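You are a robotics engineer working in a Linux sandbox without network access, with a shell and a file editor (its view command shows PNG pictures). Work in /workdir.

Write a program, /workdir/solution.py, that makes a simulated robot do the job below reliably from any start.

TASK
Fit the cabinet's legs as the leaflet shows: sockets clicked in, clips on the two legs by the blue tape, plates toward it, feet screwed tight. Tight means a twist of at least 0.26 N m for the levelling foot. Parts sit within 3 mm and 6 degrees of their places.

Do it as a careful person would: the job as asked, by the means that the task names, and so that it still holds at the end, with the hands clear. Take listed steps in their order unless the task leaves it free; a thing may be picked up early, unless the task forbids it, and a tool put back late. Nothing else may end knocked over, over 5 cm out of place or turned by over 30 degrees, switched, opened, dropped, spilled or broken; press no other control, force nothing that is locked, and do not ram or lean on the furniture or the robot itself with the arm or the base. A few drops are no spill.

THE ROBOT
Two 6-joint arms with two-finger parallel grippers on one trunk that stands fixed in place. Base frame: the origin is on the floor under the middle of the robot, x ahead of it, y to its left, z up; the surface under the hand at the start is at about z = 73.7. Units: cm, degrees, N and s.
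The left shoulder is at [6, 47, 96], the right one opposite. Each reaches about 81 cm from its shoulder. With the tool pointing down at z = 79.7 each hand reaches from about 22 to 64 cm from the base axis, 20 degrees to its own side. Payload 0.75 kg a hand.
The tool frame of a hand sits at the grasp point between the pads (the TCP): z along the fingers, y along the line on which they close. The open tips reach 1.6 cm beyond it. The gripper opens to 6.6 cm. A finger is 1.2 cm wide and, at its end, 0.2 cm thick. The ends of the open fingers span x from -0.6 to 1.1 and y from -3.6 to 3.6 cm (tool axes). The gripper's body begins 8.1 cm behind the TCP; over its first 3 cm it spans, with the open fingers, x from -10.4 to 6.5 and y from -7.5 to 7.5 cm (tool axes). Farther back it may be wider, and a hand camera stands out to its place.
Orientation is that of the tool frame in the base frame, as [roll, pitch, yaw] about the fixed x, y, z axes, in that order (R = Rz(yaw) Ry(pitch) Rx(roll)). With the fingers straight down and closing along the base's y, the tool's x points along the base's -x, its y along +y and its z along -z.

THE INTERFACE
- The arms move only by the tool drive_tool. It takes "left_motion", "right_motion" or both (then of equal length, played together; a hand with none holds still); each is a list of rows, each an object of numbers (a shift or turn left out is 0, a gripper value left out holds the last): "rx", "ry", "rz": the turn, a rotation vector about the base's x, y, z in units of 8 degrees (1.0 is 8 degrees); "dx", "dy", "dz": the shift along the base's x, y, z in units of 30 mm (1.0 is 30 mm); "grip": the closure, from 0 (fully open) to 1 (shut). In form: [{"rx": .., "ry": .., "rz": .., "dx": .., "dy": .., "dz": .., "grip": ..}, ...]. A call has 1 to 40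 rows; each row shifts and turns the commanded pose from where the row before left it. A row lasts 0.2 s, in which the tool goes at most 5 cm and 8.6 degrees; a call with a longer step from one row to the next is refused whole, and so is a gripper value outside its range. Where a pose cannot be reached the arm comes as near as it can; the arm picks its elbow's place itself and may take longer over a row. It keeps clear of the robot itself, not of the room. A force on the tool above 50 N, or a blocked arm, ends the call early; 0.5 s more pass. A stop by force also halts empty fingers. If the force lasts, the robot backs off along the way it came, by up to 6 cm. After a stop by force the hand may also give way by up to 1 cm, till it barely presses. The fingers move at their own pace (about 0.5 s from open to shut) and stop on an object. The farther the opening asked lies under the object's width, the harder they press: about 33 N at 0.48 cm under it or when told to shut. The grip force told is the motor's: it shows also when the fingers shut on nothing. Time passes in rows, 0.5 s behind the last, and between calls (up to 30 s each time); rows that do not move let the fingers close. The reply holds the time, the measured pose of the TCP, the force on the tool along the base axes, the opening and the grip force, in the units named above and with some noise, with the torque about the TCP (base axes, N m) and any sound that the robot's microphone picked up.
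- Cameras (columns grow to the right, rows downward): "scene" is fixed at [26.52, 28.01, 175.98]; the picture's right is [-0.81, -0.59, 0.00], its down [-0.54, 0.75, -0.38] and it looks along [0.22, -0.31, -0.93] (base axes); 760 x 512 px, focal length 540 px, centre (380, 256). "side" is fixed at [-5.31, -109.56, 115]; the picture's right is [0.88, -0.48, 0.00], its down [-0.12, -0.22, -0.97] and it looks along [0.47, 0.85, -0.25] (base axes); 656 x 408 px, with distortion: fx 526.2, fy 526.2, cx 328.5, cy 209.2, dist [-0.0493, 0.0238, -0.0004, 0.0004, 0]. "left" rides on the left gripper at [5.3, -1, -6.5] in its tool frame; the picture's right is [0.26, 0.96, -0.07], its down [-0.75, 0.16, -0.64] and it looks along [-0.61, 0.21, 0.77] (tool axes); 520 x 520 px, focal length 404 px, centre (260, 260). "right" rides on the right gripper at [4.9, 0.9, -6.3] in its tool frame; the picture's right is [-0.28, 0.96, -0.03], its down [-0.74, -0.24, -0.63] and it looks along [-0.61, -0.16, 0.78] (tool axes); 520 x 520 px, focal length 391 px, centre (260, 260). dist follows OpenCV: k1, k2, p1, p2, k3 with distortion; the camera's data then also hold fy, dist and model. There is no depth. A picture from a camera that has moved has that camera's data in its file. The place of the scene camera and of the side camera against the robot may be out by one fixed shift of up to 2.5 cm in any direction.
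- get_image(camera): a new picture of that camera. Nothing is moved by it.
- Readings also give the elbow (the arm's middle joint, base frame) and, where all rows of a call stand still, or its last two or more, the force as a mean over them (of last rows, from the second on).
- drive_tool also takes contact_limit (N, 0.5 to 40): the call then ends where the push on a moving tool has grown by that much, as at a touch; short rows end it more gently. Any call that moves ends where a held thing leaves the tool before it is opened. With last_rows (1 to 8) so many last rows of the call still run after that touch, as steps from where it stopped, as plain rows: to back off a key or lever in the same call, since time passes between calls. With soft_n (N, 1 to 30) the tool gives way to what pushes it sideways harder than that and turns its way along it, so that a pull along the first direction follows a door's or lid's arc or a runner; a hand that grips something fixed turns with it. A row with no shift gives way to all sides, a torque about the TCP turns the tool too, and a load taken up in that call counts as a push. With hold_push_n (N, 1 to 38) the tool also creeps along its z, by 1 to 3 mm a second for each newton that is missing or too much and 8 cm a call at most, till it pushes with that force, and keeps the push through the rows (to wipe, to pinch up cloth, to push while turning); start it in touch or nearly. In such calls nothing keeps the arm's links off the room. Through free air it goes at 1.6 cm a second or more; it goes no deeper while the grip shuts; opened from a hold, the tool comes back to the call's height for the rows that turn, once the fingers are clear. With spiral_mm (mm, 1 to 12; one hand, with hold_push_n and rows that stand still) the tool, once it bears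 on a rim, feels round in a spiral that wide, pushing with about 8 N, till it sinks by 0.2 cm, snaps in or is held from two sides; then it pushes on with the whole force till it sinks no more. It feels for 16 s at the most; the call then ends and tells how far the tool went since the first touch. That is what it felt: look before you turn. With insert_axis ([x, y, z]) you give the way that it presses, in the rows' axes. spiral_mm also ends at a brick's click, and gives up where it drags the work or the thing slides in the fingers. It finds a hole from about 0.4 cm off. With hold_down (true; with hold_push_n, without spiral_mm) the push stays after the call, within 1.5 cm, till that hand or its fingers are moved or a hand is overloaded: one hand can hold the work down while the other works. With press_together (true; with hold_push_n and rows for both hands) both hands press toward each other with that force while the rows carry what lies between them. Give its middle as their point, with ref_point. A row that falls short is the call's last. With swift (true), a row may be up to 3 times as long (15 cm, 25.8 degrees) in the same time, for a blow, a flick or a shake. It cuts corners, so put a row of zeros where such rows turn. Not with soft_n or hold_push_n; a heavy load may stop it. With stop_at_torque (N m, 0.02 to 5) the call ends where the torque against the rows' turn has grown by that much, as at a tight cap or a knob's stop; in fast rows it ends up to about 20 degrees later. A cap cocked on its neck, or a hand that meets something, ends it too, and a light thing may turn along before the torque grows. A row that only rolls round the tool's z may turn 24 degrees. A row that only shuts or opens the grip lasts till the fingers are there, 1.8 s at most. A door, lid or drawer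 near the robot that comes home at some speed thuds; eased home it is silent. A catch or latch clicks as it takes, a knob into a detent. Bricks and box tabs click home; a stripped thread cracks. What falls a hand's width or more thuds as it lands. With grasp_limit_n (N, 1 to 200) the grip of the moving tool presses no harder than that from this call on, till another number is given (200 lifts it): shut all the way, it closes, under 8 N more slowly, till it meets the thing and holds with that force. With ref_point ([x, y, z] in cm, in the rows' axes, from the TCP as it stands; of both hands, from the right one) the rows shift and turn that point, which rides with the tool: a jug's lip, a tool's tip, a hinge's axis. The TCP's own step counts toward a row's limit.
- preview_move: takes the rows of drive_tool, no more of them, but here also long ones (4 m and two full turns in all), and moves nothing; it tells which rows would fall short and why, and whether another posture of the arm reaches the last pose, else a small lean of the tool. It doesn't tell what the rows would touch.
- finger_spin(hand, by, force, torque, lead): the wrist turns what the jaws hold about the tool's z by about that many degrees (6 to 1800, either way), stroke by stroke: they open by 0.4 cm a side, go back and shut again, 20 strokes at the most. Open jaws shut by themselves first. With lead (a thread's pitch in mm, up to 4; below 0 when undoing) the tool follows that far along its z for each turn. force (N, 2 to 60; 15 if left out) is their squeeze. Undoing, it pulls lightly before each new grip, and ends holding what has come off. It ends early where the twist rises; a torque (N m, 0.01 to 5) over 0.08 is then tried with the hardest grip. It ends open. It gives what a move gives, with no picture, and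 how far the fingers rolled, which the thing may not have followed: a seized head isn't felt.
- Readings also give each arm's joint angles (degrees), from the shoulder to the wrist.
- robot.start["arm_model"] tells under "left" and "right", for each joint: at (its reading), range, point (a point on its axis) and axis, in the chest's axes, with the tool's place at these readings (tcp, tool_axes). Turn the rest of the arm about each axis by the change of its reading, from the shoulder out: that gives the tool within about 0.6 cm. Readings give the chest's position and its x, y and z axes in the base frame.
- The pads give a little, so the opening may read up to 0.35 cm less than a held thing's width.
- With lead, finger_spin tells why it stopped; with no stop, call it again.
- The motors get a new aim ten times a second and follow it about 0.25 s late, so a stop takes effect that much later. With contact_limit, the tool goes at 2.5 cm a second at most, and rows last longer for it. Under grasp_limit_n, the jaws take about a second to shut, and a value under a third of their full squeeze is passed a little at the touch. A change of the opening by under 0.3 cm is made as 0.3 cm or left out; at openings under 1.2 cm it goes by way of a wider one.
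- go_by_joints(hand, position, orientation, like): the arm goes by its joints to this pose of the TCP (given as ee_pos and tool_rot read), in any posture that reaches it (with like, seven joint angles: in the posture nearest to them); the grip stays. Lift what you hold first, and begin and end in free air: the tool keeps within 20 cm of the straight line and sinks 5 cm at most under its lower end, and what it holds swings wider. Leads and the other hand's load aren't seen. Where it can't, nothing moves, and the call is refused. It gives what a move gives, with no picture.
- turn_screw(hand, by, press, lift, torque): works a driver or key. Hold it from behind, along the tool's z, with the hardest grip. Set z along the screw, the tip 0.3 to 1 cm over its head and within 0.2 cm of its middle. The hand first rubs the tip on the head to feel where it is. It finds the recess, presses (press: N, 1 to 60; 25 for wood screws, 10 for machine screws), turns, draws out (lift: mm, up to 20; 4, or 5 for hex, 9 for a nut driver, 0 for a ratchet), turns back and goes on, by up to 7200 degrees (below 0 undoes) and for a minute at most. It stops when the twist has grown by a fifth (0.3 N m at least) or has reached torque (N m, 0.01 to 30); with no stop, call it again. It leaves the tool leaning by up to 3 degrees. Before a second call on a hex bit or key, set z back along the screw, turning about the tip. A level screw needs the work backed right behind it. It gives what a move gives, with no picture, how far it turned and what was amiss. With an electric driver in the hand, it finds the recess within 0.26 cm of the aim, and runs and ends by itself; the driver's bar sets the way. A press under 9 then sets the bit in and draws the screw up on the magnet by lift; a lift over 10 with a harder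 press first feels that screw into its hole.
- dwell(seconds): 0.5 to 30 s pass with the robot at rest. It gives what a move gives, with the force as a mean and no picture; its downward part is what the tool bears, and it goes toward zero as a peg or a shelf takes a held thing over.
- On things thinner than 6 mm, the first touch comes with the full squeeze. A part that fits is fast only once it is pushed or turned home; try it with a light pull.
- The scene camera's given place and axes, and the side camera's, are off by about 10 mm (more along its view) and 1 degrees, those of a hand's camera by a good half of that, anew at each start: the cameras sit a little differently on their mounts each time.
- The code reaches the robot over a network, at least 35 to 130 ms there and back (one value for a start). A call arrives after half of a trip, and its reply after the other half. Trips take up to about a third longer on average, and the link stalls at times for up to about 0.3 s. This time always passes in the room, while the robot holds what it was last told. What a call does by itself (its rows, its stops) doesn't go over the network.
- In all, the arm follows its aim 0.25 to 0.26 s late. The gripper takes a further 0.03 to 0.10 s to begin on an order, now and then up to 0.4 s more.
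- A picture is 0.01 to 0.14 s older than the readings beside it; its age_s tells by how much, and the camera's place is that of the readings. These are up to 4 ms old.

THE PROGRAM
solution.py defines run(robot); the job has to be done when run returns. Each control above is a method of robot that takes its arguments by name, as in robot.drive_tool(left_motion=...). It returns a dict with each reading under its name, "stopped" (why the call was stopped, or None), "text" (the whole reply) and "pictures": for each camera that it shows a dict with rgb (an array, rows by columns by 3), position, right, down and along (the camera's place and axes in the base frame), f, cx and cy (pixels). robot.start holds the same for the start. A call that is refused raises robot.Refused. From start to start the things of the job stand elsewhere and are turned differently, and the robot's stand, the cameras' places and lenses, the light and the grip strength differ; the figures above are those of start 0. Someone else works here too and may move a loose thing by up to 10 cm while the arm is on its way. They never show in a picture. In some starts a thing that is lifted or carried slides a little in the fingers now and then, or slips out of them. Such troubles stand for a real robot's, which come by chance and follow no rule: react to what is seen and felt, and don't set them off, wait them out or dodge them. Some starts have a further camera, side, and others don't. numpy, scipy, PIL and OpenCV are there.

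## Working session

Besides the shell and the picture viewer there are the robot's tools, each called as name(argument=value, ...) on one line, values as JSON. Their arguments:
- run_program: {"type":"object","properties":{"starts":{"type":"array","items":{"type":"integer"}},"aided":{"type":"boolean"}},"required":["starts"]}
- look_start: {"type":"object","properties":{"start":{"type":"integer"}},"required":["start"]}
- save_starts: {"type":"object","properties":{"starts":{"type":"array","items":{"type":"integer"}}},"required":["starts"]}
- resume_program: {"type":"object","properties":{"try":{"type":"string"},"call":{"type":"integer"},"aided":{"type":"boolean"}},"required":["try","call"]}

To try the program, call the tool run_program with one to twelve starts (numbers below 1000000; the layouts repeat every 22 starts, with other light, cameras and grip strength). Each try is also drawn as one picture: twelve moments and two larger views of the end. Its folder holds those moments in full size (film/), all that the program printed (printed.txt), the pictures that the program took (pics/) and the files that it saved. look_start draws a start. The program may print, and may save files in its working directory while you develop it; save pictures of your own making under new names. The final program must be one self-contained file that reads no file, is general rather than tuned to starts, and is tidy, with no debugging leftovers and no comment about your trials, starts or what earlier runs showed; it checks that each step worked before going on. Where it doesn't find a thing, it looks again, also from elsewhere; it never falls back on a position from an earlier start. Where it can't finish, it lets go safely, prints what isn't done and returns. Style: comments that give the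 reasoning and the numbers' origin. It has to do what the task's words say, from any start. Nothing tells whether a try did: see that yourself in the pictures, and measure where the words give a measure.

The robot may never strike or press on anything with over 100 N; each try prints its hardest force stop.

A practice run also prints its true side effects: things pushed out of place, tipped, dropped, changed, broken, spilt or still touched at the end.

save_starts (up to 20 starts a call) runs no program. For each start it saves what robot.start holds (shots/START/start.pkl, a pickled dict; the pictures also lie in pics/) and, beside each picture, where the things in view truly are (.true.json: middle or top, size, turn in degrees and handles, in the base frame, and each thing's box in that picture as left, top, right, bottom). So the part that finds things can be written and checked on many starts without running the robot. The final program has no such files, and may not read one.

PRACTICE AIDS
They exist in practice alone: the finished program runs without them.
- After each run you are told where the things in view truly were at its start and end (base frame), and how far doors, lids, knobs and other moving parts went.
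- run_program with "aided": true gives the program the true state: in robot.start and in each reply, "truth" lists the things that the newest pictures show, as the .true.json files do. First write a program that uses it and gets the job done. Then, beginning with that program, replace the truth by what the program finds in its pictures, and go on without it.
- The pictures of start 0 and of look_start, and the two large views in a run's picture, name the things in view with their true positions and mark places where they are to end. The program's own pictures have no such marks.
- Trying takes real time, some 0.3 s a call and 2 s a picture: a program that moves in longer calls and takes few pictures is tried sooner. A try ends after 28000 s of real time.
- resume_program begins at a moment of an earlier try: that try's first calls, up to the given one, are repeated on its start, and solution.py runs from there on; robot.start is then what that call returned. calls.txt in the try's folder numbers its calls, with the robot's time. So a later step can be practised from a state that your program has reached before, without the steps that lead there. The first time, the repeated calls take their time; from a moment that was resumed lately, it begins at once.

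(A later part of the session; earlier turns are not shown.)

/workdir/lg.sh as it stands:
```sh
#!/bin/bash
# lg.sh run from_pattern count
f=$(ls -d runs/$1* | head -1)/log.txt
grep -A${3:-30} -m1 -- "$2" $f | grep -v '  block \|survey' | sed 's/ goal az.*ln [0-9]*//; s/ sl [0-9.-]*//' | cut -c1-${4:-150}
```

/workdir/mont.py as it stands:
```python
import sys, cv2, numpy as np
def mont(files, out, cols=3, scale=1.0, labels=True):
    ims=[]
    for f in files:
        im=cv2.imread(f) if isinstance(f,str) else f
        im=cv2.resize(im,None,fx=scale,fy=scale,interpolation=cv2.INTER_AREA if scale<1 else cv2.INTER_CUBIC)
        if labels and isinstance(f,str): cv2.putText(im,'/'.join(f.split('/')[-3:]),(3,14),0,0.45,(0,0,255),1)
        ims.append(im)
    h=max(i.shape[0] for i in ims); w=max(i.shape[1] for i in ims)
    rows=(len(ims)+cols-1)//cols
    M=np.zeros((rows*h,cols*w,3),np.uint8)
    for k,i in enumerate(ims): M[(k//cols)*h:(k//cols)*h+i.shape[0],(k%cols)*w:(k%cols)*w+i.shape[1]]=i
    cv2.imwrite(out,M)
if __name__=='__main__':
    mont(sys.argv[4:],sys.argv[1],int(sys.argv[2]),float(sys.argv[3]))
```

run_program(starts=[396,401,402,404,406,408,412,413,414,415,416,417])

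```text
start 396: the program ran to its end; ended at 1745 s after 956 calls; force stops 0; side effects: none; picture: runs/034_start396/film.png
truly, at the start (base frame, cm): cabinet floor panel middle [55.0, 3.6, 74.5], turned -70.0 degrees; cabinet leg middle [34.9, -31.0, 78.4], turned 86.0 degrees; kick board clip middle [44.6, 37.3, 74.5], turned -89.0 degrees; cabinet leg middle [42.6, -31.3, 78.4], turned 88.0 degrees; kick board clip middle [46.3, 27.3, 74.5], turned -111.0 degrees; cabinet leg middle [50.3, -31.5, 78.4], turned 88.0 degrees; cabinet leg middle [58.0, -31.8, 78.4], turned 88.0 degrees; leg socket middle [60.4, 39.2, 76.1], turned -77.0 degrees; levelling foot middle [34.6, -38.6, 75.6], turned -67.0 degrees; leg socket middle [62.3, 31.1, 76.1], turned -77.0 degrees; levelling foot middle [42.3, -38.9, 75.6], turned -47.0 degrees; leg socket middle [68.5, 41.2, 76.1], turned -77.0 degrees; levelling foot middle [50.0, -39.1, 75.6], turned -81.0 degrees; leg socket middle [70.4, 33.0, 76.1], turned -77.0 degrees; levelling foot middle [57.7, -39.4, 75.6], turned 53.0 degrees; leg block middle [46.3, -35.3, 74.7], turned -92.0 degrees
truly, at the end (base frame, cm): cabinet floor panel middle [55.3, 3.5, 74.5], turned -95.0 degrees; cabinet leg middle [62.5, -9.7, 80.5], turned 85.0 degrees; kick board clip middle [45.7, -8.4, 78.7], turned -98.0 degrees; cabinet leg middle [46.0, -8.4, 80.5], turned 85.0 degrees; kick board clip middle [47.6, 16.6, 78.7], turned -94.0 degrees; cabinet leg middle [48.0, 16.6, 80.5], turned 175.0 degrees; cabinet leg middle [64.5, 15.3, 80.5], turned 85.0 degrees; leg socket middle [47.9, 16.6, 76.1], turned -95.0 degrees; levelling foot middle [48.0, 16.6, 84.8], turned 121.0 degrees; leg socket middle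 [64.6, 15.3, 76.1], turned -95.0 degrees; levelling foot middle [64.5, 15.3, 84.8], turned 158.0 degrees; leg socket middle [62.6, -9.7, 76.1], turned -95.0 degrees; levelling foot middle [62.5, -9.7, 84.8], turned 91.0 degrees; leg socket middle [45.9, -8.4, 76.1], turned -95.0 degrees; levelling foot middle [46.0, -8.4, 84.8], turned -122.0 degrees; leg block middle [46.1, -35.4, 74.7], turned -92.0 degrees
back left socket: the panel isn't where it was
All legs are fitted.

start 401: the program ran to its end; ended at 1830 s after 1060 calls; force stops 0; side effects: none; picture: runs/034_start401/film.png
truly, at the start (base frame, cm): cabinet floor panel middle [53.0, 11.2, 74.0], turned -110.0 degrees; cabinet leg middle [37.6, -22.7, 78.1], turned -81.0 degrees; kick board clip middle [41.3, 50.2, 74.0], turned -63.0 degrees; cabinet leg middle [45.6, -21.6, 78.1], turned 98.0 degrees; kick board clip middle [39.6, 36.9, 74.0], turned -133.0 degrees; cabinet leg middle [53.7, -20.5, 78.1], turned -169.0 degrees; cabinet leg middle [61.7, -19.3, 78.1], turned 4.0 degrees; leg socket middle [51.5, 48.8, 75.6], turned -97.0 degrees; levelling foot middle [38.7, -30.6, 75.2], turned 55.0 degrees; leg socket middle [50.4, 40.1, 75.6], turned -97.0 degrees; levelling foot middle [46.7, -29.5, 75.2], turned 7.0 degrees; leg socket middle [60.2, 47.7, 75.6], turned -97.0 degrees; levelling foot middle [54.7, -28.4, 75.2], turned -145.0 degrees; leg socket middle [59.1, 39.0, 75.6], turned -97.0 degrees; levelling foot middle [62.8, -27.3, 75.2], turned 95.0 degrees
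truly, at the end (base frame, cm): cabinet floor panel middle [51.4, 8.2, 74.0], turned -109.0 degrees; cabinet leg middle [55.3, -7.1, 80.3], turned -109.0 degrees; kick board clip middle [47.0, 23.6, 78.4], turned -108.0 degrees; cabinet leg middle [47.5, 23.5, 80.3], turned 161.0 degrees; kick board clip middle [38.3, -1.1, 78.4], turned -109.0 degrees; cabinet leg middle [38.8, -1.3, 80.3], turned -109.0 degrees; cabinet leg middle [64.0, 17.7, 80.3], turned 71.0 degrees; leg socket middle [38.8, -1.4, 75.6], turned -109.0 degrees; levelling foot middle [55.3, -7.1, 84.8], turned 147.0 degrees; leg socket middle [47.5, 23.5, 75.6], turned -109.0 degrees; levelling foot middle [47.5, 23.5, 84.8], turned 146.0 degrees; leg socket middle [55.4, -7.2, 75.6], turned -109.0 degrees; levelling foot middle [38.8, -1.3, 84.8], turned -26.0 degrees; leg socket middle [64.1, 17.7, 75.6], turned -109.0 degrees; levelling foot middle [64.0, 17.7, 84.8], turned -153.0 degrees; socket block middle [55.2, 44.0, 74.0], turned -98.0 degrees
All legs are fitted.

start 402: the program ran to its end; ended at 1902 s after 1116 calls; force stops 4, the hardest at 50 N; side effects: none; picture: runs/034_start402/film.png
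truly, at the start (base frame, cm): cabinet floor panel middle [50.7, 6.6, 74.8], turned -89.0 degrees; cabinet leg middle [38.3, -23.8, 78.8], turned 87.0 degrees; kick board clip middle [38.3, 42.6, 74.8], turned -29.0 degrees; cabinet leg middle [46.3, -24.3, 78.8], turned 1.0 degrees; kick board clip middle [46.9, 37.9, 74.8], turned -101.0 degrees; cabinet leg middle [54.3, -24.8, 78.8], turned -98.0 degrees; cabinet leg middle [62.4, -25.3, 78.8], turned 172.0 degrees; leg socket middle [63.1, 47.8, 76.4], turned -112.0 degrees; levelling foot middle [37.8, -31.7, 75.9], turned 57.0 degrees; leg socket middle [59.8, 39.7, 76.4], turned -112.0 degrees; levelling foot middle [45.8, -32.2, 75.9], turned 96.0 degrees; leg socket middle [71.2, 44.4, 76.4], turned -112.0 degrees; levelling foot middle [53.9, -32.7, 75.9], turned 51.0 degrees; leg socket middle [67.8, 36.4, 76.4], turned -112.0 degrees; levelling foot middle [61.9, -33.2, 75.9], turned -23.0 degrees; leg block middle [50.1, -28.6, 75.0], turned -93.0 degrees
truly, at the end (base frame, cm): cabinet floor panel middle [44.4, 7.3, 74.8], turned -100.0 degrees; cabinet leg middle [41.3, -14.6, 76.1], turned -100.0 degrees; kick board clip middle [33.0, -4.1, 79.2], turned -99.0 degrees; cabinet leg middle [33.4, -4.2, 81.1], turned -10.0 degrees; kick board clip middle [37.8, 21.8, 79.1], turned -102.0 degrees; cabinet leg middle [38.1, 21.7, 81.0], turned -101.0 degrees; cabinet leg middle [55.3, 18.7, 81.0], turned -100.0 degrees; leg socket middle [55.3, 18.7, 76.4], turned -100.0 degrees; levelling foot middle [33.3, -4.3, 85.5], turned 145.0 degrees; leg socket middle [38.1, 21.8, 76.4], turned -100.0 degrees; levelling foot middle [38.1, 21.7, 85.5], turned 159.0 degrees; leg socket middle [33.5,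 -4.1, 76.4], turned -100.0 degrees; levelling foot middle [57.5, -8.8, 76.5], turned 151.0 degrees; leg socket middle [50.7, -7.1, 76.4], turned -100.0 degrees; levelling foot middle [55.3, 18.7, 85.5], turned 48.0 degrees
back right foot: the fingers missed the foot
back right foot: the fingers missed the foot
back right foot: the fingers missed the foot
back right foot: the fingers missed the foot
back right foot: the fingers missed the foot
back right foot: the fingers missed the foot
back left foot: the left arm was stopped (stopped in row 6 (left hand): the force on the tool passed its limit at 50 N (the readings are from after the stop); the commanded pose is now the measured one)
back left foot: the left arm was stopped (stopped in row 6 (left hand): the force on the tool passed its limit at 50 N (the readings are from after the stop); the commanded pose is now the measured one)
back left foot: the left arm was stopped (stopped in row 6 (left hand): the force on the tool passed its limit at 50 N (the readings are from after the stop); the commanded pose is now the measured one)
back left foot: the left arm was stopped (stopped in row 6 (left hand): the force on the tool passed its limit at 50 N (the readings are from after the stop); the commanded pose is now the measured one)
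back left foot: the foot doesn't come down to the panel
putting the panel back: the panel doesn't go all the way back
putting the panel back: the panel doesn't go all the way back
Not done: back right foot

start 404: the program ran to its end; ended at 1639 s after 944 calls; force stops 0; side effects: none; picture: runs/034_start404/film.png
truly, at the start (base frame, cm): cabinet floor panel middle [60.3, 5.5, 75.3], turned -86.0 degrees; cabinet leg middle [45.5, -28.9, 79.4], turned 0.0 degrees; kick board clip middle [48.0, 41.1, 75.3], turned -71.0 degrees; cabinet leg middle [53.6, -28.9, 79.4], turned 90.0 degrees; kick board clip middle [42.2, 33.4, 75.3], turned -108.0 degrees; cabinet leg middle [61.7, -28.9, 79.4], turned 90.0 degrees; cabinet leg middle [69.8, -28.9, 79.4], turned 90.0 degrees; leg socket middle [55.8, 43.0, 76.9], turned -86.0 degrees; levelling foot middle [45.5, -37.0, 76.5], turned 132.0 degrees; leg socket middle [56.4, 34.3, 76.9], turned -86.0 degrees; levelling foot middle [53.6, -36.9, 76.5], turned -129.0 degrees; leg socket middle [64.5, 43.7, 76.9], turned -86.0 degrees; levelling foot middle [61.7, -36.9, 76.5], turned 121.0 degrees; leg socket middle [65.2, 34.9, 76.9], turned -86.0 degrees; levelling foot middle [69.8, -36.9, 76.5], turned 124.0 degrees
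truly, at the end (base frame, cm): cabinet floor panel middle [60.0, 2.6, 75.3], turned -86.0 degrees; cabinet leg middle [69.7, -9.9, 81.6], turned 4.0 degrees; kick board clip middle [51.8, -11.2, 79.7], turned -86.0 degrees; cabinet leg middle [52.2, -11.2, 81.6], turned 94.0 degrees; kick board clip middle [49.9, 15.0, 79.7], turned -85.0 degrees; cabinet leg middle [50.3, 15.0, 81.6], turned 94.0 degrees; cabinet leg middle [67.7, 16.4, 81.6], turned 94.0 degrees; leg socket middle [67.8, 16.4, 76.9], turned -86.0 degrees; levelling foot middle [69.7, -9.9, 86.1], turned -133.0 degrees; leg socket middle [50.3, 15.1, 76.9], turned -86.0 degrees; levelling foot middle [52.2, -11.2, 86.1], turned -14.0 degrees; leg socket middle [69.8, -9.9, 76.9], turned -86.0 degrees; levelling foot middle [50.3, 15.0, 86.1], turned -112.0 degrees; leg socket middle [52.3, -11.2, 76.9], turned -86.0 degrees; levelling foot middle [67.7, 16.4, 86.1], turned -90.0 degrees
All legs are fitted.

start 406: the program ran to its end; ended at 1548 s after 885 calls; force stops 0; side effects: none; picture: runs/034_start406/film.png
truly, at the start (base frame, cm): cabinet floor panel middle [51.0, 0.2, 74.4], turned -105.0 degrees; cabinet leg middle [35.1, -31.9, 78.7], turned 2.0 degrees; kick board clip middle [48.0, 35.9, 74.4], turned -81.0 degrees; cabinet leg middle [43.7, -31.0, 78.7], turned 96.0 degrees; kick board clip middle [49.7, 28.2, 74.4], turned -114.0 degrees; cabinet leg middle [52.3, -30.1, 78.7], turned -175.0 degrees; cabinet leg middle [61.0, -29.3, 78.7], turned 96.0 degrees; leg socket middle [64.9, 41.4, 76.1], turned 68.0 degrees; levelling foot middle [35.9, -40.4, 75.6], turned 74.0 degrees; leg socket middle [61.3, 32.7, 76.1], turned 68.0 degrees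; levelling foot middle [44.6, -39.6, 75.6], turned 69.0 degrees; leg socket middle [73.6, 37.9, 76.1], turned 65.0 degrees; levelling foot middle [53.2, -38.7, 75.6], turned -18.0 degrees; leg socket middle [70.1, 29.2, 76.1], turned 68.0 degrees; levelling foot middle [61.9, -37.8, 75.6], turned -154.0 degrees; leg block middle [48.5, -35.0, 74.6], turned -84.0 degrees
truly, at the end (base frame, cm): cabinet floor panel middle [51.2, 0.0, 74.4], turned -96.0 degrees; cabinet leg middle [59.0, -15.1, 81.1], turned -6.0 degrees; kick board clip middle [39.7, -13.0, 79.1], turned -98.0 degrees; cabinet leg middle [40.2, -13.1, 81.1], turned 174.0 degrees; kick board clip middle [42.8, 15.0, 79.1], turned -94.0 degrees; cabinet leg middle [43.3, 15.0, 81.1], turned 174.0 degrees; cabinet leg middle [62.0, 13.0, 81.1], turned 174.0 degrees; leg socket middle [62.1, 13.0, 76.1], turned 84.0 degrees; levelling foot middle [62.0, 13.0, 85.9], turned 128.0 degrees; leg socket middle [43.3, 15.1, 76.1], turned 84.0 degrees; levelling foot middle [43.3, 15.0, 85.9], turned 92.0 degrees; leg socket middle [40.3, -13.1, 76.1], turned 84.0 degrees; levelling foot middle [40.2, -13.1, 85.9], turned 17.0 degrees; leg socket middle [59.0, -15.2, 76.1], turned 84.0 degrees; levelling foot middle [59.0, -15.1, 85.9], turned -146.0 degrees; leg block middle [48.5, -34.9, 74.6], turned -84.0 degrees
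All legs are fitted.

start 408: the program ran to its end; ended at 1498 s after 833 calls; force stops 0; side effects: none; picture: runs/034_start408/film.png
truly, at the start (base frame, cm): cabinet floor panel middle [51.4, 6.5, 74.0], turned -91.0 degrees; cabinet leg middle [40.2, -25.4, 78.0], turned 96.0 degrees; kick board clip middle [35.5, 42.4, 74.0], turned -36.0 degrees; cabinet leg middle [48.1, -24.5, 78.0], turned 96.0 degrees; kick board clip middle [34.7, 35.0, 74.0], turned -109.0 degrees; cabinet leg middle [56.0, -23.7, 78.0], turned 3.0 degrees; cabinet leg middle [63.8, -22.9, 78.0], turned 96.0 degrees; leg socket middle [52.8, 49.2, 75.6], turned -109.0 degrees; levelling foot middle [41.0, -33.2, 75.2], turned -88.0 degrees; leg socket middle [50.0, 41.1, 75.6], turned -109.0 degrees; levelling foot middle [48.9, -32.3, 75.2], turned -85.0 degrees; leg socket middle [60.9, 46.4, 75.6], turned -109.0 degrees; levelling foot middle [56.8, -31.5, 75.2], turned -169.0 degrees; leg socket middle [58.1, 38.3, 75.6], turned -109.0 degrees; levelling foot middle [64.7, -30.7, 75.2], turned 170.0 degrees; leg block middle [52.4, -28.1, 74.2], turned -84.0 degrees
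truly, at the end (base frame, cm): cabinet floor panel middle [50.1, 7.3, 74.0], turned -104.0 degrees; cabinet leg middle [55.2, -7.3, 80.2], turned 75.0 degrees; kick board clip middle [44.6, 21.9, 78.3], turned -101.0 degrees; cabinet leg middle [45.0, 21.9, 80.2], turned 76.0 degrees; kick board clip middle [38.3, -3.1, 78.3], turned -103.0 degrees; cabinet leg middle [38.6, -3.1, 80.2], turned 75.0 degrees; cabinet leg middle [61.6, 17.7, 80.2], turned 166.0 degrees; leg socket middle [38.6, -3.1, 75.6], turned -104.0 degrees; levelling foot middle [38.6, -3.1, 84.6], turned 59.0 degrees; leg socket middle [61.7, 17.7, 75.6], turned -104.0 degrees; levelling foot middle [55.2, -7.3, 84.6], turned 44.0 degrees; leg socket middle [55.3, -7.3, 75.6], turned -104.0 degrees; levelling foot middle [45.0, 21.9, 84.6], turned 29.0 degrees; leg socket middle [45.0, 22.0, 75.6], turned -104.0 degrees; levelling foot middle [61.6, 17.7, 84.6], turned -8.0 degrees; socket block middle [55.3, 43.9, 74.0], turned -109.0 degrees
All legs are fitted.

start 412: the program ran to its end; ended at 1604 s after 911 calls; force stops 0; side effects: none; picture: runs/034_start412/film.png
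truly, at the start (base frame, cm): cabinet floor panel middle [53.2, 5.4, 74.0], turned -69.0 degrees; cabinet leg middle [38.4, -27.3, 78.4], turned 100.0 degrees; kick board clip middle [41.0, 46.1, 74.0], turned -84.0 degrees; cabinet leg middle [47.0, -25.8, 78.4], turned 100.0 degrees; kick board clip middle [40.2, 33.7, 74.0], turned -78.0 degrees; cabinet leg middle [55.7, -24.3, 78.4], turned -83.0 degrees; cabinet leg middle [64.3, -22.8, 78.4], turned -75.0 degrees; leg socket middle [49.2, 47.4, 75.7], turned 96.0 degrees; levelling foot middle [39.9, -35.9, 75.3], turned -129.0 degrees; leg socket middle [50.3, 38.0, 75.7], turned 96.0 degrees; levelling foot middle [48.5, -34.4, 75.3], turned -82.0 degrees; leg socket middle [58.7, 48.5, 75.7], turned 96.0 degrees; levelling foot middle [57.2, -32.8, 75.3], turned -171.0 degrees; leg socket middle [59.7, 39.0, 75.7], turned 96.0 degrees; levelling foot middle [65.8, -31.3, 75.3], turned 82.0 degrees; leg block middle [52.1, -29.4, 74.2], turned -80.0 degrees
truly, at the end (base frame, cm): cabinet floor panel middle [52.7, 1.7, 74.0], turned -86.0 degrees; cabinet leg middle [63.0, -12.0, 80.8], turned 94.0 degrees; kick board clip middle [41.7, 15.3, 78.8], turned -86.0 degrees; cabinet leg middle [44.0, -13.2, 80.8], turned 94.0 degrees; kick board clip middle [43.5, -13.2, 78.8], turned -87.0 degrees; cabinet leg middle [42.2, 15.4, 80.8], turned 4.0 degrees; cabinet leg middle [61.3, 16.5, 80.8], turned -86.0 degrees; leg socket middle [63.1, -12.0, 75.7], turned 94.0 degrees; levelling foot middle [42.2, 15.4, 85.7], turned -173.0 degrees; leg socket middle [42.3, 15.4, 75.7], turned 94.0 degrees; levelling foot middle [44.0, -13.2, 85.7], turned -113.0 degrees; leg socket middle [44.1, -13.2, 75.7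], turned 94.0 degrees; levelling foot middle [63.0, -12.0, 85.7], turned 142.0 degrees; leg socket middle [61.3, 16.6, 75.7], turned 94.0 degrees; levelling foot middle [61.3, 16.5, 85.7], turned 59.0 degrees; socket block middle [54.6, 43.2, 74.0], turned -84.0 degrees
All legs are fitted.

start 413: the program ran to its end; ended at 1465 s after 826 calls; force stops 0; side effects: none; picture: runs/034_start413/film.png
truly, at the start (base frame, cm): cabinet floor panel middle [50.7, -1.7, 74.8], turned -85.0 degrees; cabinet leg middle [34.2, -33.5, 78.7], turned 4.0 degrees; kick board clip middle [42.6, 39.0, 74.8], turned -38.0 degrees; cabinet leg middle [42.0, -32.6, 78.7], turned 96.0 degrees; kick board clip middle [37.4, 29.8, 74.8], turned -139.0 degrees; cabinet leg middle [49.9, -31.7, 78.7], turned 96.0 degrees; cabinet leg middle [57.8, -30.8, 78.7], turned 96.0 degrees; leg socket middle [63.2, 34.9, 76.4], turned -86.0 degrees; levelling foot middle [35.0, -41.3, 75.9], turned -127.0 degrees; leg socket middle [63.8, 26.3, 76.4], turned -86.0 degrees; levelling foot middle [42.9, -40.4, 75.9], turned -125.0 degrees; leg socket middle [71.8, 35.5, 76.4], turned -86.0 degrees; levelling foot middle [50.8, -39.5, 75.9], turned -157.0 degrees; leg socket middle [72.4, 26.9, 76.4], turned -86.0 degrees; levelling foot middle [58.7, -38.6, 75.9], turned -21.0 degrees; leg block middle [46.4, -36.1, 75.0], turned -84.0 degrees
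truly, at the end (base frame, cm): cabinet floor panel middle [50.1, -0.4, 74.8], turned -85.0 degrees; cabinet leg middle [59.7, -12.5, 80.9], turned 5.0 degrees; kick board clip middle [42.1, -14.0, 79.1], turned -85.0 degrees; cabinet leg middle [42.6, -14.0, 80.9], turned 95.0 degrees; kick board clip middle [39.9, 11.6, 79.1], turned -86.0 degrees; cabinet leg middle [40.4, 11.7, 80.9], turned 95.0 degrees; cabinet leg middle [57.5, 13.2, 80.9], turned -175.0 degrees; leg socket middle [40.4, 11.7, 76.4], turned -85.0 degrees; levelling foot middle [42.6, -14.0, 85.3], turned -2.0 degrees; leg socket middle [57.5, 13.2, 76.4], turned -85.0 degrees; levelling foot middle [59.7, -12.5, 85.3], turned -17.0 degrees; leg socket middle [59.8, -12.6, 76.4], turned -85.0 degrees; levelling foot middle [40.4, 11.7, 85.3], turned -25.0 degrees; leg socket middle [42.6, -14.0, 76.4], turned -85.0 degrees; levelling foot middle [57.5, 13.2, 85.3], turned 111.0 degrees; leg block middle [46.5, -36.2, 75.0], turned -83.0 degrees
All legs are fitted.

start 414: the program ran to its end; ended at 1607 s after 913 calls; force stops 0; side effects: none; picture: runs/034_start414/film.png
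truly, at the start (base frame, cm): cabinet floor panel middle [55.5, 1.9, 74.4], turned -96.0 degrees; cabinet leg middle [43.2, -24.1, 78.7], turned 80.0 degrees; kick board clip middle [44.4, 42.3, 74.4], turned -95.0 degrees; cabinet leg middle [51.5, -25.6, 78.7], turned -6.0 degrees; kick board clip middle [44.3, 31.2, 74.4], turned -86.0 degrees; cabinet leg middle [59.9, -27.0, 78.7], turned 175.0 degrees; cabinet leg middle [68.2, -28.5, 78.7], turned 80.0 degrees; leg socket middle [59.6, 42.8, 76.1], turned 82.0 degrees; levelling foot middle [41.7, -32.4, 75.6], turned -162.0 degrees; leg socket middle [58.2, 33.7, 76.1], turned 82.0 degrees; levelling foot middle [50.1, -33.8, 75.6], turned 116.0 degrees; leg socket middle [68.7, 41.5, 76.1], turned 79.0 degrees; levelling foot middle [58.4, -35.3, 75.6], turned -47.0 degrees; leg socket middle [67.3, 32.4, 76.1], turned 82.0 degrees; levelling foot middle [66.8, -36.8, 75.6], turned 161.0 degrees; leg block middle [55.0, -30.5, 74.6], turned -100.0 degrees
truly, at the end (base frame, cm): cabinet floor panel middle [55.1, 0.5, 74.4], turned -90.0 degrees; cabinet leg middle [64.3, -13.2, 81.0], turned 90.0 degrees; kick board clip middle [45.4, 14.3, 79.0], turned -89.0 degrees; cabinet leg middle [45.9, -13.3, 81.0], turned 0.0 degrees; kick board clip middle [45.5, -13.2, 79.0], turned -92.0 degrees; cabinet leg middle [45.9, 14.3, 81.0], turned -180.0 degrees; cabinet leg middle [64.3, 14.4, 81.0], turned 90.0 degrees; leg socket middle [64.3, 14.4, 76.1], turned 90.0 degrees; levelling foot middle [45.9, 14.3, 85.7], turned -127.0 degrees; leg socket middle [45.9, 14.4, 76.1], turned 90.0 degrees; levelling foot middle [45.9, -13.3, 85.7], turned 136.0 degrees; leg socket middle [64.3, -13.3, 76.1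], turned 90.0 degrees; levelling foot middle [64.3, -13.2, 85.7], turned -44.0 degrees; leg socket middle [45.9, -13.3, 76.1], turned 90.0 degrees; levelling foot middle [64.3, 14.4, 85.7], turned -164.0 degrees
All legs are fitted.

start 415: the program ran to its end; ended at 1656 s after 904 calls; force stops 0; side effects: none; picture: runs/034_start415/film.png
truly, at the start (base frame, cm): cabinet floor panel middle [53.3, 12.1, 74.9], turned -97.0 degrees; cabinet leg middle [40.3, -24.9, 79.0], turned -74.0 degrees; kick board clip middle [36.2, 47.9, 74.9], turned -76.0 degrees; cabinet leg middle [48.4, -22.9, 79.0], turned 104.0 degrees; kick board clip middle [37.1, 37.1, 74.9], turned -82.0 degrees; cabinet leg middle [56.5, -20.9, 79.0], turned 11.0 degrees; cabinet leg middle [64.5, -18.9, 79.0], turned 101.0 degrees; leg socket middle [45.2, 52.2, 76.5], turned 112.0 degrees; levelling foot middle [42.2, -32.9, 76.1], turned -167.0 degrees; leg socket middle [48.7, 43.8, 76.5], turned 110.0 degrees; levelling foot middle [50.3, -30.9, 76.1], turned 94.0 degrees; leg socket middle [53.6, 55.6, 76.5], turned 112.0 degrees; levelling foot middle [58.4, -28.9, 76.1], turned -125.0 degrees; leg socket middle [57.0, 47.3, 76.5], turned 112.0 degrees; levelling foot middle [66.5, -26.9, 76.1], turned 159.0 degrees; leg block middle [53.4, -26.0, 75.1], turned -76.0 degrees
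truly, at the end (base frame, cm): cabinet floor panel middle [53.5, 11.9, 74.9], turned -94.0 degrees; cabinet leg middle [61.5, -2.2, 81.3], turned -94.0 degrees; kick board clip middle [45.1, 26.0, 79.4], turned -94.0 degrees; cabinet leg middle [43.5, -1.0, 81.3], turned 86.0 degrees; kick board clip middle [43.1, -0.9, 79.4], turned -91.0 degrees; cabinet leg middle [45.4, 26.0, 81.3], turned 86.0 degrees; cabinet leg middle [63.4, 24.8, 81.3], turned 176.0 degrees; leg socket middle [63.4, 24.8, 76.5], turned 86.0 degrees; levelling foot middle [45.4, 26.0, 85.9], turned 120.0 degrees; leg socket middle [43.5, -1.0, 76.5], turned 86.0 degrees; levelling foot middle [61.5, -2.2, 85.9], turned 29.0 degrees; leg socket middle [61.6, -2.3, 76.5], turned 86.0 degrees; levelling foot middle [43.5, -1.0, 85.9], turned -166.0 degrees; leg socket middle [45.4, 26.1, 76.5], turned 86.0 degrees; levelling foot middle [63.4, 24.8, 85.9], turned 135.0 degrees; socket block middle [51.0, 49.7, 74.9], turned -68.0 degrees
All legs are fitted.

start 416: the program ran to its end; ended at 1677 s after 939 calls; force stops 0; side effects: none; picture: runs/034_start416/film.png
truly, at the start (base frame, cm): cabinet floor panel middle [55.8, 5.8, 74.5], turned -126.0 degrees; cabinet leg middle [45.6, -30.3, 78.4], turned 75.0 degrees; kick board clip middle [44.5, 36.5, 74.5], turned -95.0 degrees; cabinet leg middle [53.3, -32.2, 78.4], turned -18.0 degrees; kick board clip middle [45.7, 29.4, 74.5], turned -110.0 degrees; cabinet leg middle [60.9, -34.1, 78.4], turned -103.0 degrees; cabinet leg middle [68.6, -36.0, 78.4], turned 76.0 degrees; leg socket middle [65.5, 42.4, 76.0], turned -130.0 degrees; levelling foot middle [43.7, -37.9, 75.6], turned -134.0 degrees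; leg socket middle [60.0, 35.8, 76.0], turned -130.0 degrees; levelling foot middle [51.4, -39.8, 75.6], turned -83.0 degrees; leg socket middle [72.1, 36.9, 76.0], turned -130.0 degrees; levelling foot middle [59.0, -41.7, 75.6], turned -142.0 degrees; leg socket middle [66.5, 30.3, 76.0], turned -130.0 degrees; levelling foot middle [66.7, -43.6, 75.6], turned 109.0 degrees; leg block middle [56.1, -37.0, 74.6], turned -104.0 degrees
truly, at the end (base frame, cm): cabinet floor panel middle [55.4, 5.6, 74.5], turned -102.0 degrees; cabinet leg middle [61.1, -8.8, 80.6], turned 78.0 degrees; kick board clip middle [44.1, -5.2, 78.7], turned -100.0 degrees; cabinet leg middle [44.4, -5.2, 80.6], turned -12.0 degrees; kick board clip middle [49.4, 20.1, 78.7], turned -101.0 degrees; cabinet leg middle [49.7, 20.0, 80.6], turned -12.0 degrees; cabinet leg middle [66.4, 16.5, 80.6], turned 78.0 degrees; leg socket middle [66.4, 16.5, 76.0], turned -102.0 degrees; levelling foot middle [61.1, -8.8, 85.0], turned -48.0 degrees; leg socket middle [49.7, 20.0, 76.0], turned -102.0 degrees; levelling foot middle [44.4, -5.2, 85.0], turned 27.0 degrees; leg socket middle [44.3, -5.2, 76.0], turned -102.0 degrees; levelling foot middle [49.7, 20.0, 85.0], turned -26.0 degrees; leg socket middle [61.1, -8.7, 76.0], turned -102.0 degrees; levelling foot middle [66.4, 16.5, 85.0], turned -116.0 degrees; leg block middle [56.1, -37.1, 74.6], turned -104.0 degrees
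All legs are fitted.

start 417: the program ran to its end; ended at 1543 s after 864 calls; force stops 0; side effects: none; picture: runs/034_start417/film.png
truly, at the start (base frame, cm): cabinet floor panel middle [48.4, -5.0, 74.3], turned -89.0 degrees; cabinet leg middle [35.6, -30.2, 78.3], turned 83.0 degrees; kick board clip middle [42.3, 36.4, 74.3], turned -114.0 degrees; cabinet leg middle [43.5, -31.2, 78.3], turned 83.0 degrees; kick board clip middle [50.2, 26.6, 74.3], turned -102.0 degrees; cabinet leg middle [51.5, -32.1, 78.3], turned -102.0 degrees; cabinet leg middle [59.4, -33.1, 78.3], turned 83.0 degrees; leg socket middle [63.7, 31.2, 75.9], turned -101.0 degrees; levelling foot middle [34.6, -38.1, 75.5], turned 127.0 degrees; leg socket middle [62.1, 22.7, 75.9], turned -101.0 degrees; levelling foot middle [42.6, -39.0, 75.5], turned -100.0 degrees; leg socket middle [72.3, 29.6, 75.9], turned -101.0 degrees; levelling foot middle [50.5, -40.0, 75.5], turned -17.0 degrees; leg socket middle [70.7, 21.1, 75.9], turned -101.0 degrees; levelling foot middle [58.5, -41.0, 75.5], turned 91.0 degrees; leg block middle [47.0, -35.7, 74.5], turned -97.0 degrees
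truly, at the end (base frame, cm): cabinet floor panel middle [48.1, -1.1, 74.3], turned -89.0 degrees; cabinet leg middle [57.1, -14.0, 80.5], turned 91.0 degrees; kick board clip middle [39.2, -14.3, 78.7], turned -90.0 degrees; cabinet leg middle [39.7, -14.3, 80.5], turned 90.0 degrees; kick board clip middle [38.6, 11.7, 78.7], turned -89.0 degrees; cabinet leg middle [39.1, 11.8, 80.5], turned -89.0 degrees; cabinet leg middle [56.5, 12.1, 80.5], turned 91.0 degrees; leg socket middle [39.2, 11.8, 75.9], turned -89.0 degrees; levelling foot middle [39.1, 11.8, 85.0], turned -162.0 degrees; leg socket middle [56.6, 12.2, 75.9], turned -89.0 degrees; levelling foot middle [39.7, -14.3, 85.0], turned -13.0 degrees; leg socket middle [39.7, -14.4, 75.9], turned -89.0 degrees; levelling foot middle [57.1, -14.0, 85.0], turned 48.0 degrees; leg socket middle [57.1, -14.0, 75.9], turned -89.0 degrees; levelling foot middle [56.5, 12.1, 85.0], turned -146.0 degrees; leg block middle [46.5, -35.9, 74.5], turned -97.0 degrees
All legs are fitted.
```

```bash
cd /workdir; ./lg.sh 034_start402 "== back right leg 0" 26 150; echo ...; ./lg.sh 034_start402 "== back right foot 0" 60 150
```

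```text
 346 #41 c218 == back right leg 0
 349 #42 c220   sight sup 0.81/146 0.73 0
 349 #42 c220   look 12.50 [0.06 -0.11 0.06] leg[38.97 -23.22 75.97] y80 t0.7
 355 #42 c225   round r[39.00 -23.22 80.25] az 40 ln 8 Fz -1 Tz 0.04 gap 5.08 off[0.04 -0.01 0.03]
 359 #42 c228   lifted leg True r[38.94 -23.15 82.82] az 40 ln 8 Fz -5 Tz 0.10 gap 2.96 off[-0.12 -0.00 0.05]
 363 #42 c229   freed leg r[39.13 -23.00 82.86] az 40 ln 8 Fz -0 Tz -0.02 gap 2.96 off[0.08 0.14 0.09]
 367 #43 c231   load sup 0.95/95 [0.04 -0.01 0.09 0.26 -0.75 8.22] leg[46.68 -4.95 83.00] y88 t0.7
 367 #43 c231   panel sup 1.00/31 sup 0.88/145 [0.00 0.02 0.05 -0.11 0.12 0.07] panel[43.77 5.30 75.66] y-100 t0.2
 373 #43 c237   touch r[50.17 -9.08 84.38] az 32 ln 8 Fz 0 Tz -0.09 gap 2.96 off[0.03 0.05 0.19]
 374 #43 c238   circle 0.00 r[50.01 -9.21 83.50] az 32 ln 8 Fz 5 Tz 0.01 gap 2.96 off[-0.14 -0.09 -0.69]
 376 #43 c239   down 3.00 r[50.01 -9.18 83.01] az 32 ln 8 Fz 1 Tz 0.00 gap 2.96 off[-0.13 -0.05 -1.19]
 377 #43 c240   down 3.00 r[50.16 -9.11 82.60] az 32 ln 8 Fz 2 Tz 0.01 gap 2.96 off[0.02 0.02 -1.60]
 378 #43 c241   press 4 r[50.12 -9.08 82.51] az 32 ln 8 Fz 8 Tz -0.01 gap 2.96 off[-0.03 0.05 0.07] 
 379 #43 c242   press 9 r[50.12 -9.09 82.52] az 32 ln 8 Fz 12 Tz 0.01 gap 2.96 off[-0.02 0.04 0.07] 
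 385 #44 c247   panel sup 1.00/65 sup 0.97/63 [-0.05 0.12 0.00 0.02 0.05 -0.28] panel[43.88 5.36 75.61] y-100 t0.1
 385 #44 c247   seat sup 0.94/93 [-0.08 0.04 0.02 -1.21 1.25 -178.90] leg[50.23 -9.04 78.25] y81 t1.2
 385 #44 c247 == front right leg 0
 387 #45 c249   sight sup 0.83/143 0.74 0
 387 #45 c249   look 12.50 [0.03 -0.15 0.08] leg[47.02 -23.61 75.99] y93 t0.8
 394 #45 c255   round r[46.94 -23.52 80.25] az 50 ln 8 Fz 2 Tz -0.02 gap 5.16 off[-0.07 0.08 0.02]
 399 #45 c258   lifted leg True r[46.93 -23.57 82.58] az 50 ln 8 Fz -5 Tz 0.02 gap 2.96 off[-0.06 -0.04 -0.17]
 402 #45 c259   freed leg r[47.03 -23.62 82.58] az 49 ln 8 Fz 0 Tz -0.03 gap 2.96 off[0.04 -0.10 -0.18]
 408 #46 c261   load sup 0.93/90 [-0.04 -0.00 0.07 -0.28 -0.28 -2.16] leg[29.57 -1.58 83.00] y77 t0.2
 408 #46 c261   panel sup 1.00/59 sup 0.97/144 sup 1.00/48 sup 1.00/27 [-0.07 -0.03 0.05 -0.15 0.16 0.11] panel[43.86 5.44 75.66] y-100 t0.2
 417 #46 c271   touch r[33.03 -5.90 84.31] az 39 ln 9 Fz 2 Tz 0.02 gap 2.96 off[0.07 0.08 0.08]
 418 #46 c272   circle 0.00 r[32.88 -6.09 83.87] az 39 ln 8 Fz 4 Tz -0.01 gap 2.96 off[-0.08 -0.11 -0.35]
 423 #46 c274   circle 0.08 r[32.83 -6.12 83.17] az 39 ln 8 Fz 5 Tz 0.01 gap 2.96 off[-0.13 -0.14 -1.06]
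...
 738 #65 c499 == back right foot 0
 742 #66 c501   sight sup 0.95/205 0.80 0
 742 #66 c501   look 12.50 [-0.27 -0.27 0.21] foot[46.37 -31.68 76.12] y108 t0.4
 748 #66 c507   round r[46.19 -31.75 78.28] az 20 ln 8 Fz -2 Tz -0.06 gap 6.60 off[-0.02 -0.02 0.05]
 753 #66 c510   lifted foot True r[46.21 -31.74 80.71] az 20 ln 8 Fz -6 Tz 0.10 gap 4.44 off[-0.03 -0.03 -0.08]
 757 #66 c511   freed foot r[46.33 -31.82 80.74] az 20 ln 8 Fz -2 Tz -0.07 gap 4.44 off[0.09 -0.12 -0.05]
 761 #67 c513   load sup 0.84/140 [-0.01 -0.01 0.04 -0.15 -0.18 0.43] foot[50.98 -15.00 96.11] y125 t0.5
 761 #67 c513   panel sup 1.00/21 sup 1.00/28 [0.05 0.08 0.00 0.03 -0.02 -0.04] panel[43.86 5.42 75.61] y-100 t0.0
 761 #67 c513   leg top sup 0.10/71 [-0.20 -0.01 -0.00]
 770 #67 c521   touch r[50.12 -9.22 89.33] az 36 ln 8 Fz 1 Tz -0.13 gap 4.44 off[0.03 -0.11 -0.10]
 771 #67 c522   circle 0.00 r[49.73 -9.51 87.72] az 36 ln 6 Fz 1 Tz 0.08 gap 4.44 off[-0.36 -0.40 -1.71]
 778 #67 c524   stroke 78.05 [49.09 -9.92 -2.15] r[49.10 -9.82 85.52] az -42 ln 6 Fz 1 Tz 0.09 gap 4.44 False
 788 #67 c530 PRINT back right foot: the fingers missed the foot
 788 #67 c530 == back right foot 1
 809 #69 c543   panel sup 1.00/50 sup 0.75/55 [-0.00 -0.03 -0.00 -0.00 -0.00 0.02] panel[43.80 5.45 75.61] y-100 t0.0
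 809 #69 c543   seat sup 0.10/166 [0.11 0.04 0.12 0.38 0.54 6.22] foot[50.18 -9.10 85.64] y-94 t0.7
 813 #69 c546   round r[49.70 -9.39 87.42] az 40 ln 8 Fz 1 Tz 0.03 gap 6.56 off[0.01 -0.07 -0.11]
 816 #69 c548 PRINT back right foot: the fingers missed the foot
 816 #69 c548 == back right foot 2
 832 #71 c560   sight sup 0.97/177 0.79 0
 832 #71 c560   look 12.50 [0.04 -0.16 0.17] foot[54.48 -32.03 76.05] y108 t0.7
 839 #71 c567   round r[54.30 -32.04 78.19] az 20 ln 8 Fz -2 Tz 0.06 gap 6.56 off[-0.01 0.05 0.03]
 844 #71 c570   lifted foot True r[54.14 -32.16 80.70] az 20 ln 8 Fz -5 Tz -0.08 gap 4.44 off[-0.16 -0.03 0.01]
 848 #71 c571   freed foot r[54.13 -32.12 80.58] az 20 ln 8 Fz -1 Tz -0.07 gap 4.44 off[-0.17 -0.00 -0.11]
 852 #72 c573   load sup 0.83/139 [-0.04 -0.01 0.05 0.04 0.54 0.09] foot[50.85 -15.27 98.04] y125 t1.3
 852 #72 c573   panel sup 1.00/22 sup 1.00/29 [0.04 0.02 0.01 0.04 -0.03 -0.05] panel[43.84 5.40 75.62] y-100 t0.0
 852 #72 c573   leg top sup 0.09/66 [0.00 -0.00 -0.00]
 863 #72 c583   touch r[50.18 -9.08 89.45] az 37 ln 8 Fz -1 Tz 0.03 gap 4.44 off[0.10 0.03 0.06]
 864 #72 c584   circle 0.00 r[49.89 -9.24 88.36] az 37 ln 7 Fz 2 Tz -0.04 gap 4.44 off[-0.19 -0.13 -1.03]
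 867 #72 c585   stroke 70.23 [49.76 -9.15 0.22] r[49.71 -9.10 87.84] az -33 ln 6 Fz -1 Tz 0.08 gap 4.44 False
 878 #72 c593 PRINT back right foot: the fingers missed the foot
 878 #72 c593 == back right foot 3
 897 #74 c606   panel sup 1.00/52 sup 0.97/35 [0.07 -0.01 -0.00 -0.02 -0.00 0.05] panel[43.81 5.38 75.61] y-100 t0.0
 897 #74 c606   seat sup 0.22/176 [0.65 0.18 0.06 -0.56 0.22 -9.37] foot[50.25 -9.72 85.58] y-109 t0.6
 902 #74 c610   round r[49.94 -9.08 87.77] az 40 ln 8 Fz -2 Tz -0.02 gap 6.60 off[-0.02 0.06 -0.08]
 905 #74 c612 PRINT back right foot: the fingers missed the foot
 905 #74 c612 == back right foot 4
 922 #76 c624   sight sup 0.92/192 0.75 0
 922 #76 c624   look 12.50 [0.01 -0.19 0.23] foot[62.47 -32.36 76.08] y102 t0.7
 925 #76 c626   round r[62.33 -32.44 78.14] az 20 ln 8 Fz 3 Tz 0.08 gap 6.60 off[0.03 -0.03 -0.05]
 930 #76 c629   lifted foot True r[62.41 -32.40 80.57] az 20 ln 8 Fz -6 Tz -0.01 gap 4.48 off[0.04 0.03 -0.05]
 934 #76 c630   freed foot r[62.24 -32.46 80.43] az 19 ln 8 Fz -3 Tz -0.08 gap 4.48 off[-0.14 -0.04 -0.19]
 939 #77 c632   load sup 0.89/141 [0.03 -0.01 0.07 0.44 0.30 -0.14] foot[42.57 -5.08 95.85] y125 t0.5
 939 #77 c632   panel sup 1.00/40 sup 0.00/4 sup 1.00/28 [0.04 0.02 -0.00 -0.00 0.03 0.05] panel[43.84 5.40 75.61] y-100 t0.0
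 939 #77 c632   leg top sup 0.47/45 [-0.14 0.10 -0.00]
 948 #77 c640   touch r[50.20 -9.11 88.82] az 43 ln 7 Fz 2 Tz 0.05 gap 4.48 off[0.07 -0.01 -0.39]
 949 #77 c641   circle 0.00 r[49.90 -9.33 87.37] az 43 ln 6 Fz 3 Tz -0.07 gap 4.48 off[-0.24 -0.23 -1.84]
 958 #77 c643   stroke 78.17 [49.37 -9.88 -2.18] r[49.41 -9.81 85.19] az -36 ln 6 Fz -0 Tz 0.11 gap 4.48 False
 968 #77 c650 PRINT back right foot: the fingers missed the foot
```

```bash
cd /workdir && grep -n "!!" runs/034_start402/log.txt | cut -c1-160 | head; awk '$1>=423 && $1<=738' runs/034_start402/log.txt | grep -v "down \|press\|sight\|lifted\|freed\|circle\|panel sup" | sed 's/ goal az.*ln [0-9]*//; s/ sl [0-9.-]*//' | cut -c1-135; ls runs/034_start402/film; cat pv.py
```

```text
345:1220 #85 c771   !! ['stops so far: 1, the hardest at 50 N', 'stopped in row 6 (left hand): the force on the tool passed its limit at 50 N (the readings are 
348:1222 #85 c772   !! ['stops so far: 1, the hardest at 50 N']
349:1222 #85 c773   !! ['stops so far: 1, the hardest at 50 N']
350:1223 #85 c774   !! ['stops so far: 1, the hardest at 50 N']
351:1224 #85 c775   !! ['stops so far: 1, the hardest at 50 N']
352:1226 #85 c776   !! ['stops so far: 1, the hardest at 50 N']
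353:1227 #85 c777   !! ['stops so far: 1, the hardest at 50 N']
354:1233 #85 c778   !! ['stops so far: 1, the hardest at 50 N']
358:1240 #86 c780   !! ['stops so far: 1, the hardest at 50 N']
359:1242 #86 c781   !! ['stops so far: 2, the hardest at 50 N', 'stopped in row 6 (left hand): the force on the tool passed its limit at 50 N (the readings are 
 433 #47 c282   seat sup 1.00/92 [-0.08 -0.01 -0.01 0.29 0.61 0.31] leg[32.95 -5.88 78.29] y-100 t0.7
 433 #47 c282 == back left leg 0
 436 #48 c284   look 12.50 [0.03 -0.13 0.09] leg[63.07 -24.37 76.00] y102 t1.0
 444 #48 c291   round r[63.10 -24.45 80.30] az 40 ln 16 Fz -1 Tz -0.14 gap 5.12 off[0.07 -0.07 0.02]
 458 #49 c297   load sup 0.94/108 [0.05 -0.02 0.03 0.46 0.50 -17.01] leg[42.55 -4.23 83.60] y108 t0.6
 476 #50 c308   look 12.50 [0.08 0.10 0.01] leg[40.72 3.71 77.37] y107 t0.0
 483 #50 c314   round l[40.70 3.77 81.65] az -80 ln 8 Fz -1 Tz -0.02 gap 5.08 off[-0.01 0.00 0.03]
 490 #51 c319   load sup 0.87/99 [0.03 0.01 0.01 -0.17 0.29 1.39] leg[53.08 11.67 82.91] y171 t0.7
 500 #51 c329   touch l[54.84 16.78 84.59] az -18 ln 9 Fz 1 Tz -0.04 gap 2.92 off[0.12 -0.10 0.36]
 514 #52 c340   seat sup 0.98/84 [0.04 0.07 0.03 0.66 0.66 -88.56] leg[54.77 16.82 78.23] y171 t0.9
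 514 #52 c340 == front left leg 0
 521 #53 c343   look 12.50 [-0.08 -0.19 0.09] leg[54.92 -24.02 76.00] y82 t0.4
 526 #53 c347   round r[54.93 -23.99 80.23] az 30 ln 0 Fz 2 Tz 0.05 gap 5.16 off[-0.01 0.02 0.05]
 539 #54 c353   load sup 0.89/82 [-0.03 -0.01 0.07 0.45 -0.61 1.01] leg[40.87 -3.69 86.39] y81 t0.6
 557 #55 c364   look 12.50 [-0.14 -0.18 0.01] leg[39.47 -1.40 77.36] y83 t0.2
 562 #55 c368   round l[39.43 -1.37 81.73] az -50 ln 8 Fz -3 Tz 0.03 gap 5.12 off[-0.02 0.01 0.12]
 572 #56 c373   load sup 0.98/94 [-0.11 0.01 0.20 0.10 0.50 -0.64] leg[42.00 23.26 83.16] y80 t0.4
 577 #56 c376   touch l[37.38 19.88 84.38] az -52 ln 9 Fz 2 Tz 0.02 gap 2.96 off[-0.07 -0.10 -0.09]
 591 #57 c387   seat sup 1.00/85 [-0.05 0.04 0.05 0.86 -0.47 0.52] leg[37.55 19.97 78.27] y-99 t1.1
 591 #57 c387 == front left clip 0
 594 #58 c389   look 12.50 [-0.00 -0.10 -0.06] clip[47.03 38.70 73.80] y-100 t0.6
 601 #58 c396   round l[47.15 38.64 75.86] az -20 ln 0 Fz 0 Tz -0.06 gap 6.04 off[0.11 -0.07 -0.03]
 609 #59 c401   load sup 0.96/228 [-0.07 0.01 0.05 0.06 -0.69 0.50] clip[39.09 16.29 88.54] y-100 t0.5
 609 #59 c401   leg top sup 0.90/59 [-0.03 0.13 0.01]
 616 #59 c408   touch l[37.54 20.06 87.50] az -22 ln 0 Fz 2 Tz 0.05 gap 3.84 off[-0.06 0.04 -0.00]
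 641 #60 c428   seat sup 0.97/93 [-0.12 -0.04 -0.01 -0.64 -0.02 -1.39] clip[37.48 20.04 78.23] y-101 t0.5
 641 #60 c428 == front right clip 0
 646 #61 c430   look 12.50 [-0.02 -0.04 -0.04] clip[38.22 43.64 73.82] y-28 t0.8
 653 #61 c437   round l[38.36 43.65 75.92] az 50 ln 0 Fz 3 Tz -0.02 gap 6.00 off[0.13 -0.01 0.01]
 664 #62 c442   load sup 0.91/221 [0.03 0.00 0.02 0.07 -0.51 -0.13] clip[36.28 8.51 84.68] y-70 t0.4
 684 #63 c454   look 12.50 [0.04 -0.10 -0.06] clip[40.24 1.03 75.55] y-70 t0.5
 691 #63 c462   round r[40.28 1.00 77.77] az 40 ln 4 Fz -4 Tz -0.02 gap 6.00 off[0.09 0.02 0.10]
 699 #64 c467   load sup 0.91/227 [-0.03 -0.02 -0.01 -0.07 -0.31 0.05] clip[32.01 -0.21 91.82] y-100 t0.9
 699 #64 c467   leg top sup 0.97/78 [-0.01 0.01 0.01]
 709 #64 c477   touch r[33.12 -5.75 87.90] az 11 ln 5 Fz 1 Tz 0.07 gap 3.84 off[0.19 0.24 0.18]
 738 #65 c499   seat sup 0.94/101 [-0.07 0.05 -0.03 -0.80 0.06 2.70] clip[32.97 -5.88 78.19] y-97 t0.7
 738 #65 c499 == back right foot 0
00_0s.png
01_73s.png
02_153s.png
03_296s.png
04_572s.png
05_784s.png
06_966s.png
07_1233s.png
08_1477s.png
09_1728s.png
10_1828s.png
11_1902s.png
"""pv.py run n,n,n [cols] [scale] [crop x0,y0,x1,y1] [gamma] [nofit]"""
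import sys,glob,pickle,cv2,numpy as np
from mont import mont
def loadp(run,n):
    d=pickle.load(open(glob.glob(f'runs/{run}*')[0]+'/p_%03d.pkl'%int(n),'rb')); d['rgb']=cv2.imdecode(d['rgb'],1); return d
if __name__=='__main__':
    a=sys.argv[1:]+[None]*6; ims=[]
    for n in a[1].split(','):
        run=a[0]
        if ':' in n: run,n=n.split(':')
        d=loadp(run,n); k=float(a[3] or 1); im=d['rgb'][:,:,::-1]; im=(255*(im/255.)**float(a[5] or .8)).astype(np.uint8)
        im=cv2.resize(im,None,fx=k,fy=k,interpolation=cv2.INTER_CUBIC if k>=1 else cv2.INTER_AREA)
        if not a[6]:
          for px,nn,off,found,miss,_ in d['fits']:
            for p,ok,ms in zip(px,found,miss): cv2.circle(im,tuple(np.round(((p+.5)*k-.5)*16).astype(int).tolist()),14,(0,255,0) if ok and abs(ms)<1.3 else (0,160,255) if ok else (0,0,255),-1,cv2.LINE_AA,4)
        if a[4] and a[4]!='-':
            x0,y0,x1,y1=[int(int(v)*k) for v in a[4].split(',')]; im=im[y0:y1,x0:x1].copy()
        cv2.putText(im,str(n),(3,20),0,.7,(0,0,255),2); ims.append(im)
    mont(ims,'v/a.png',int(a[2] or 3),1)
```

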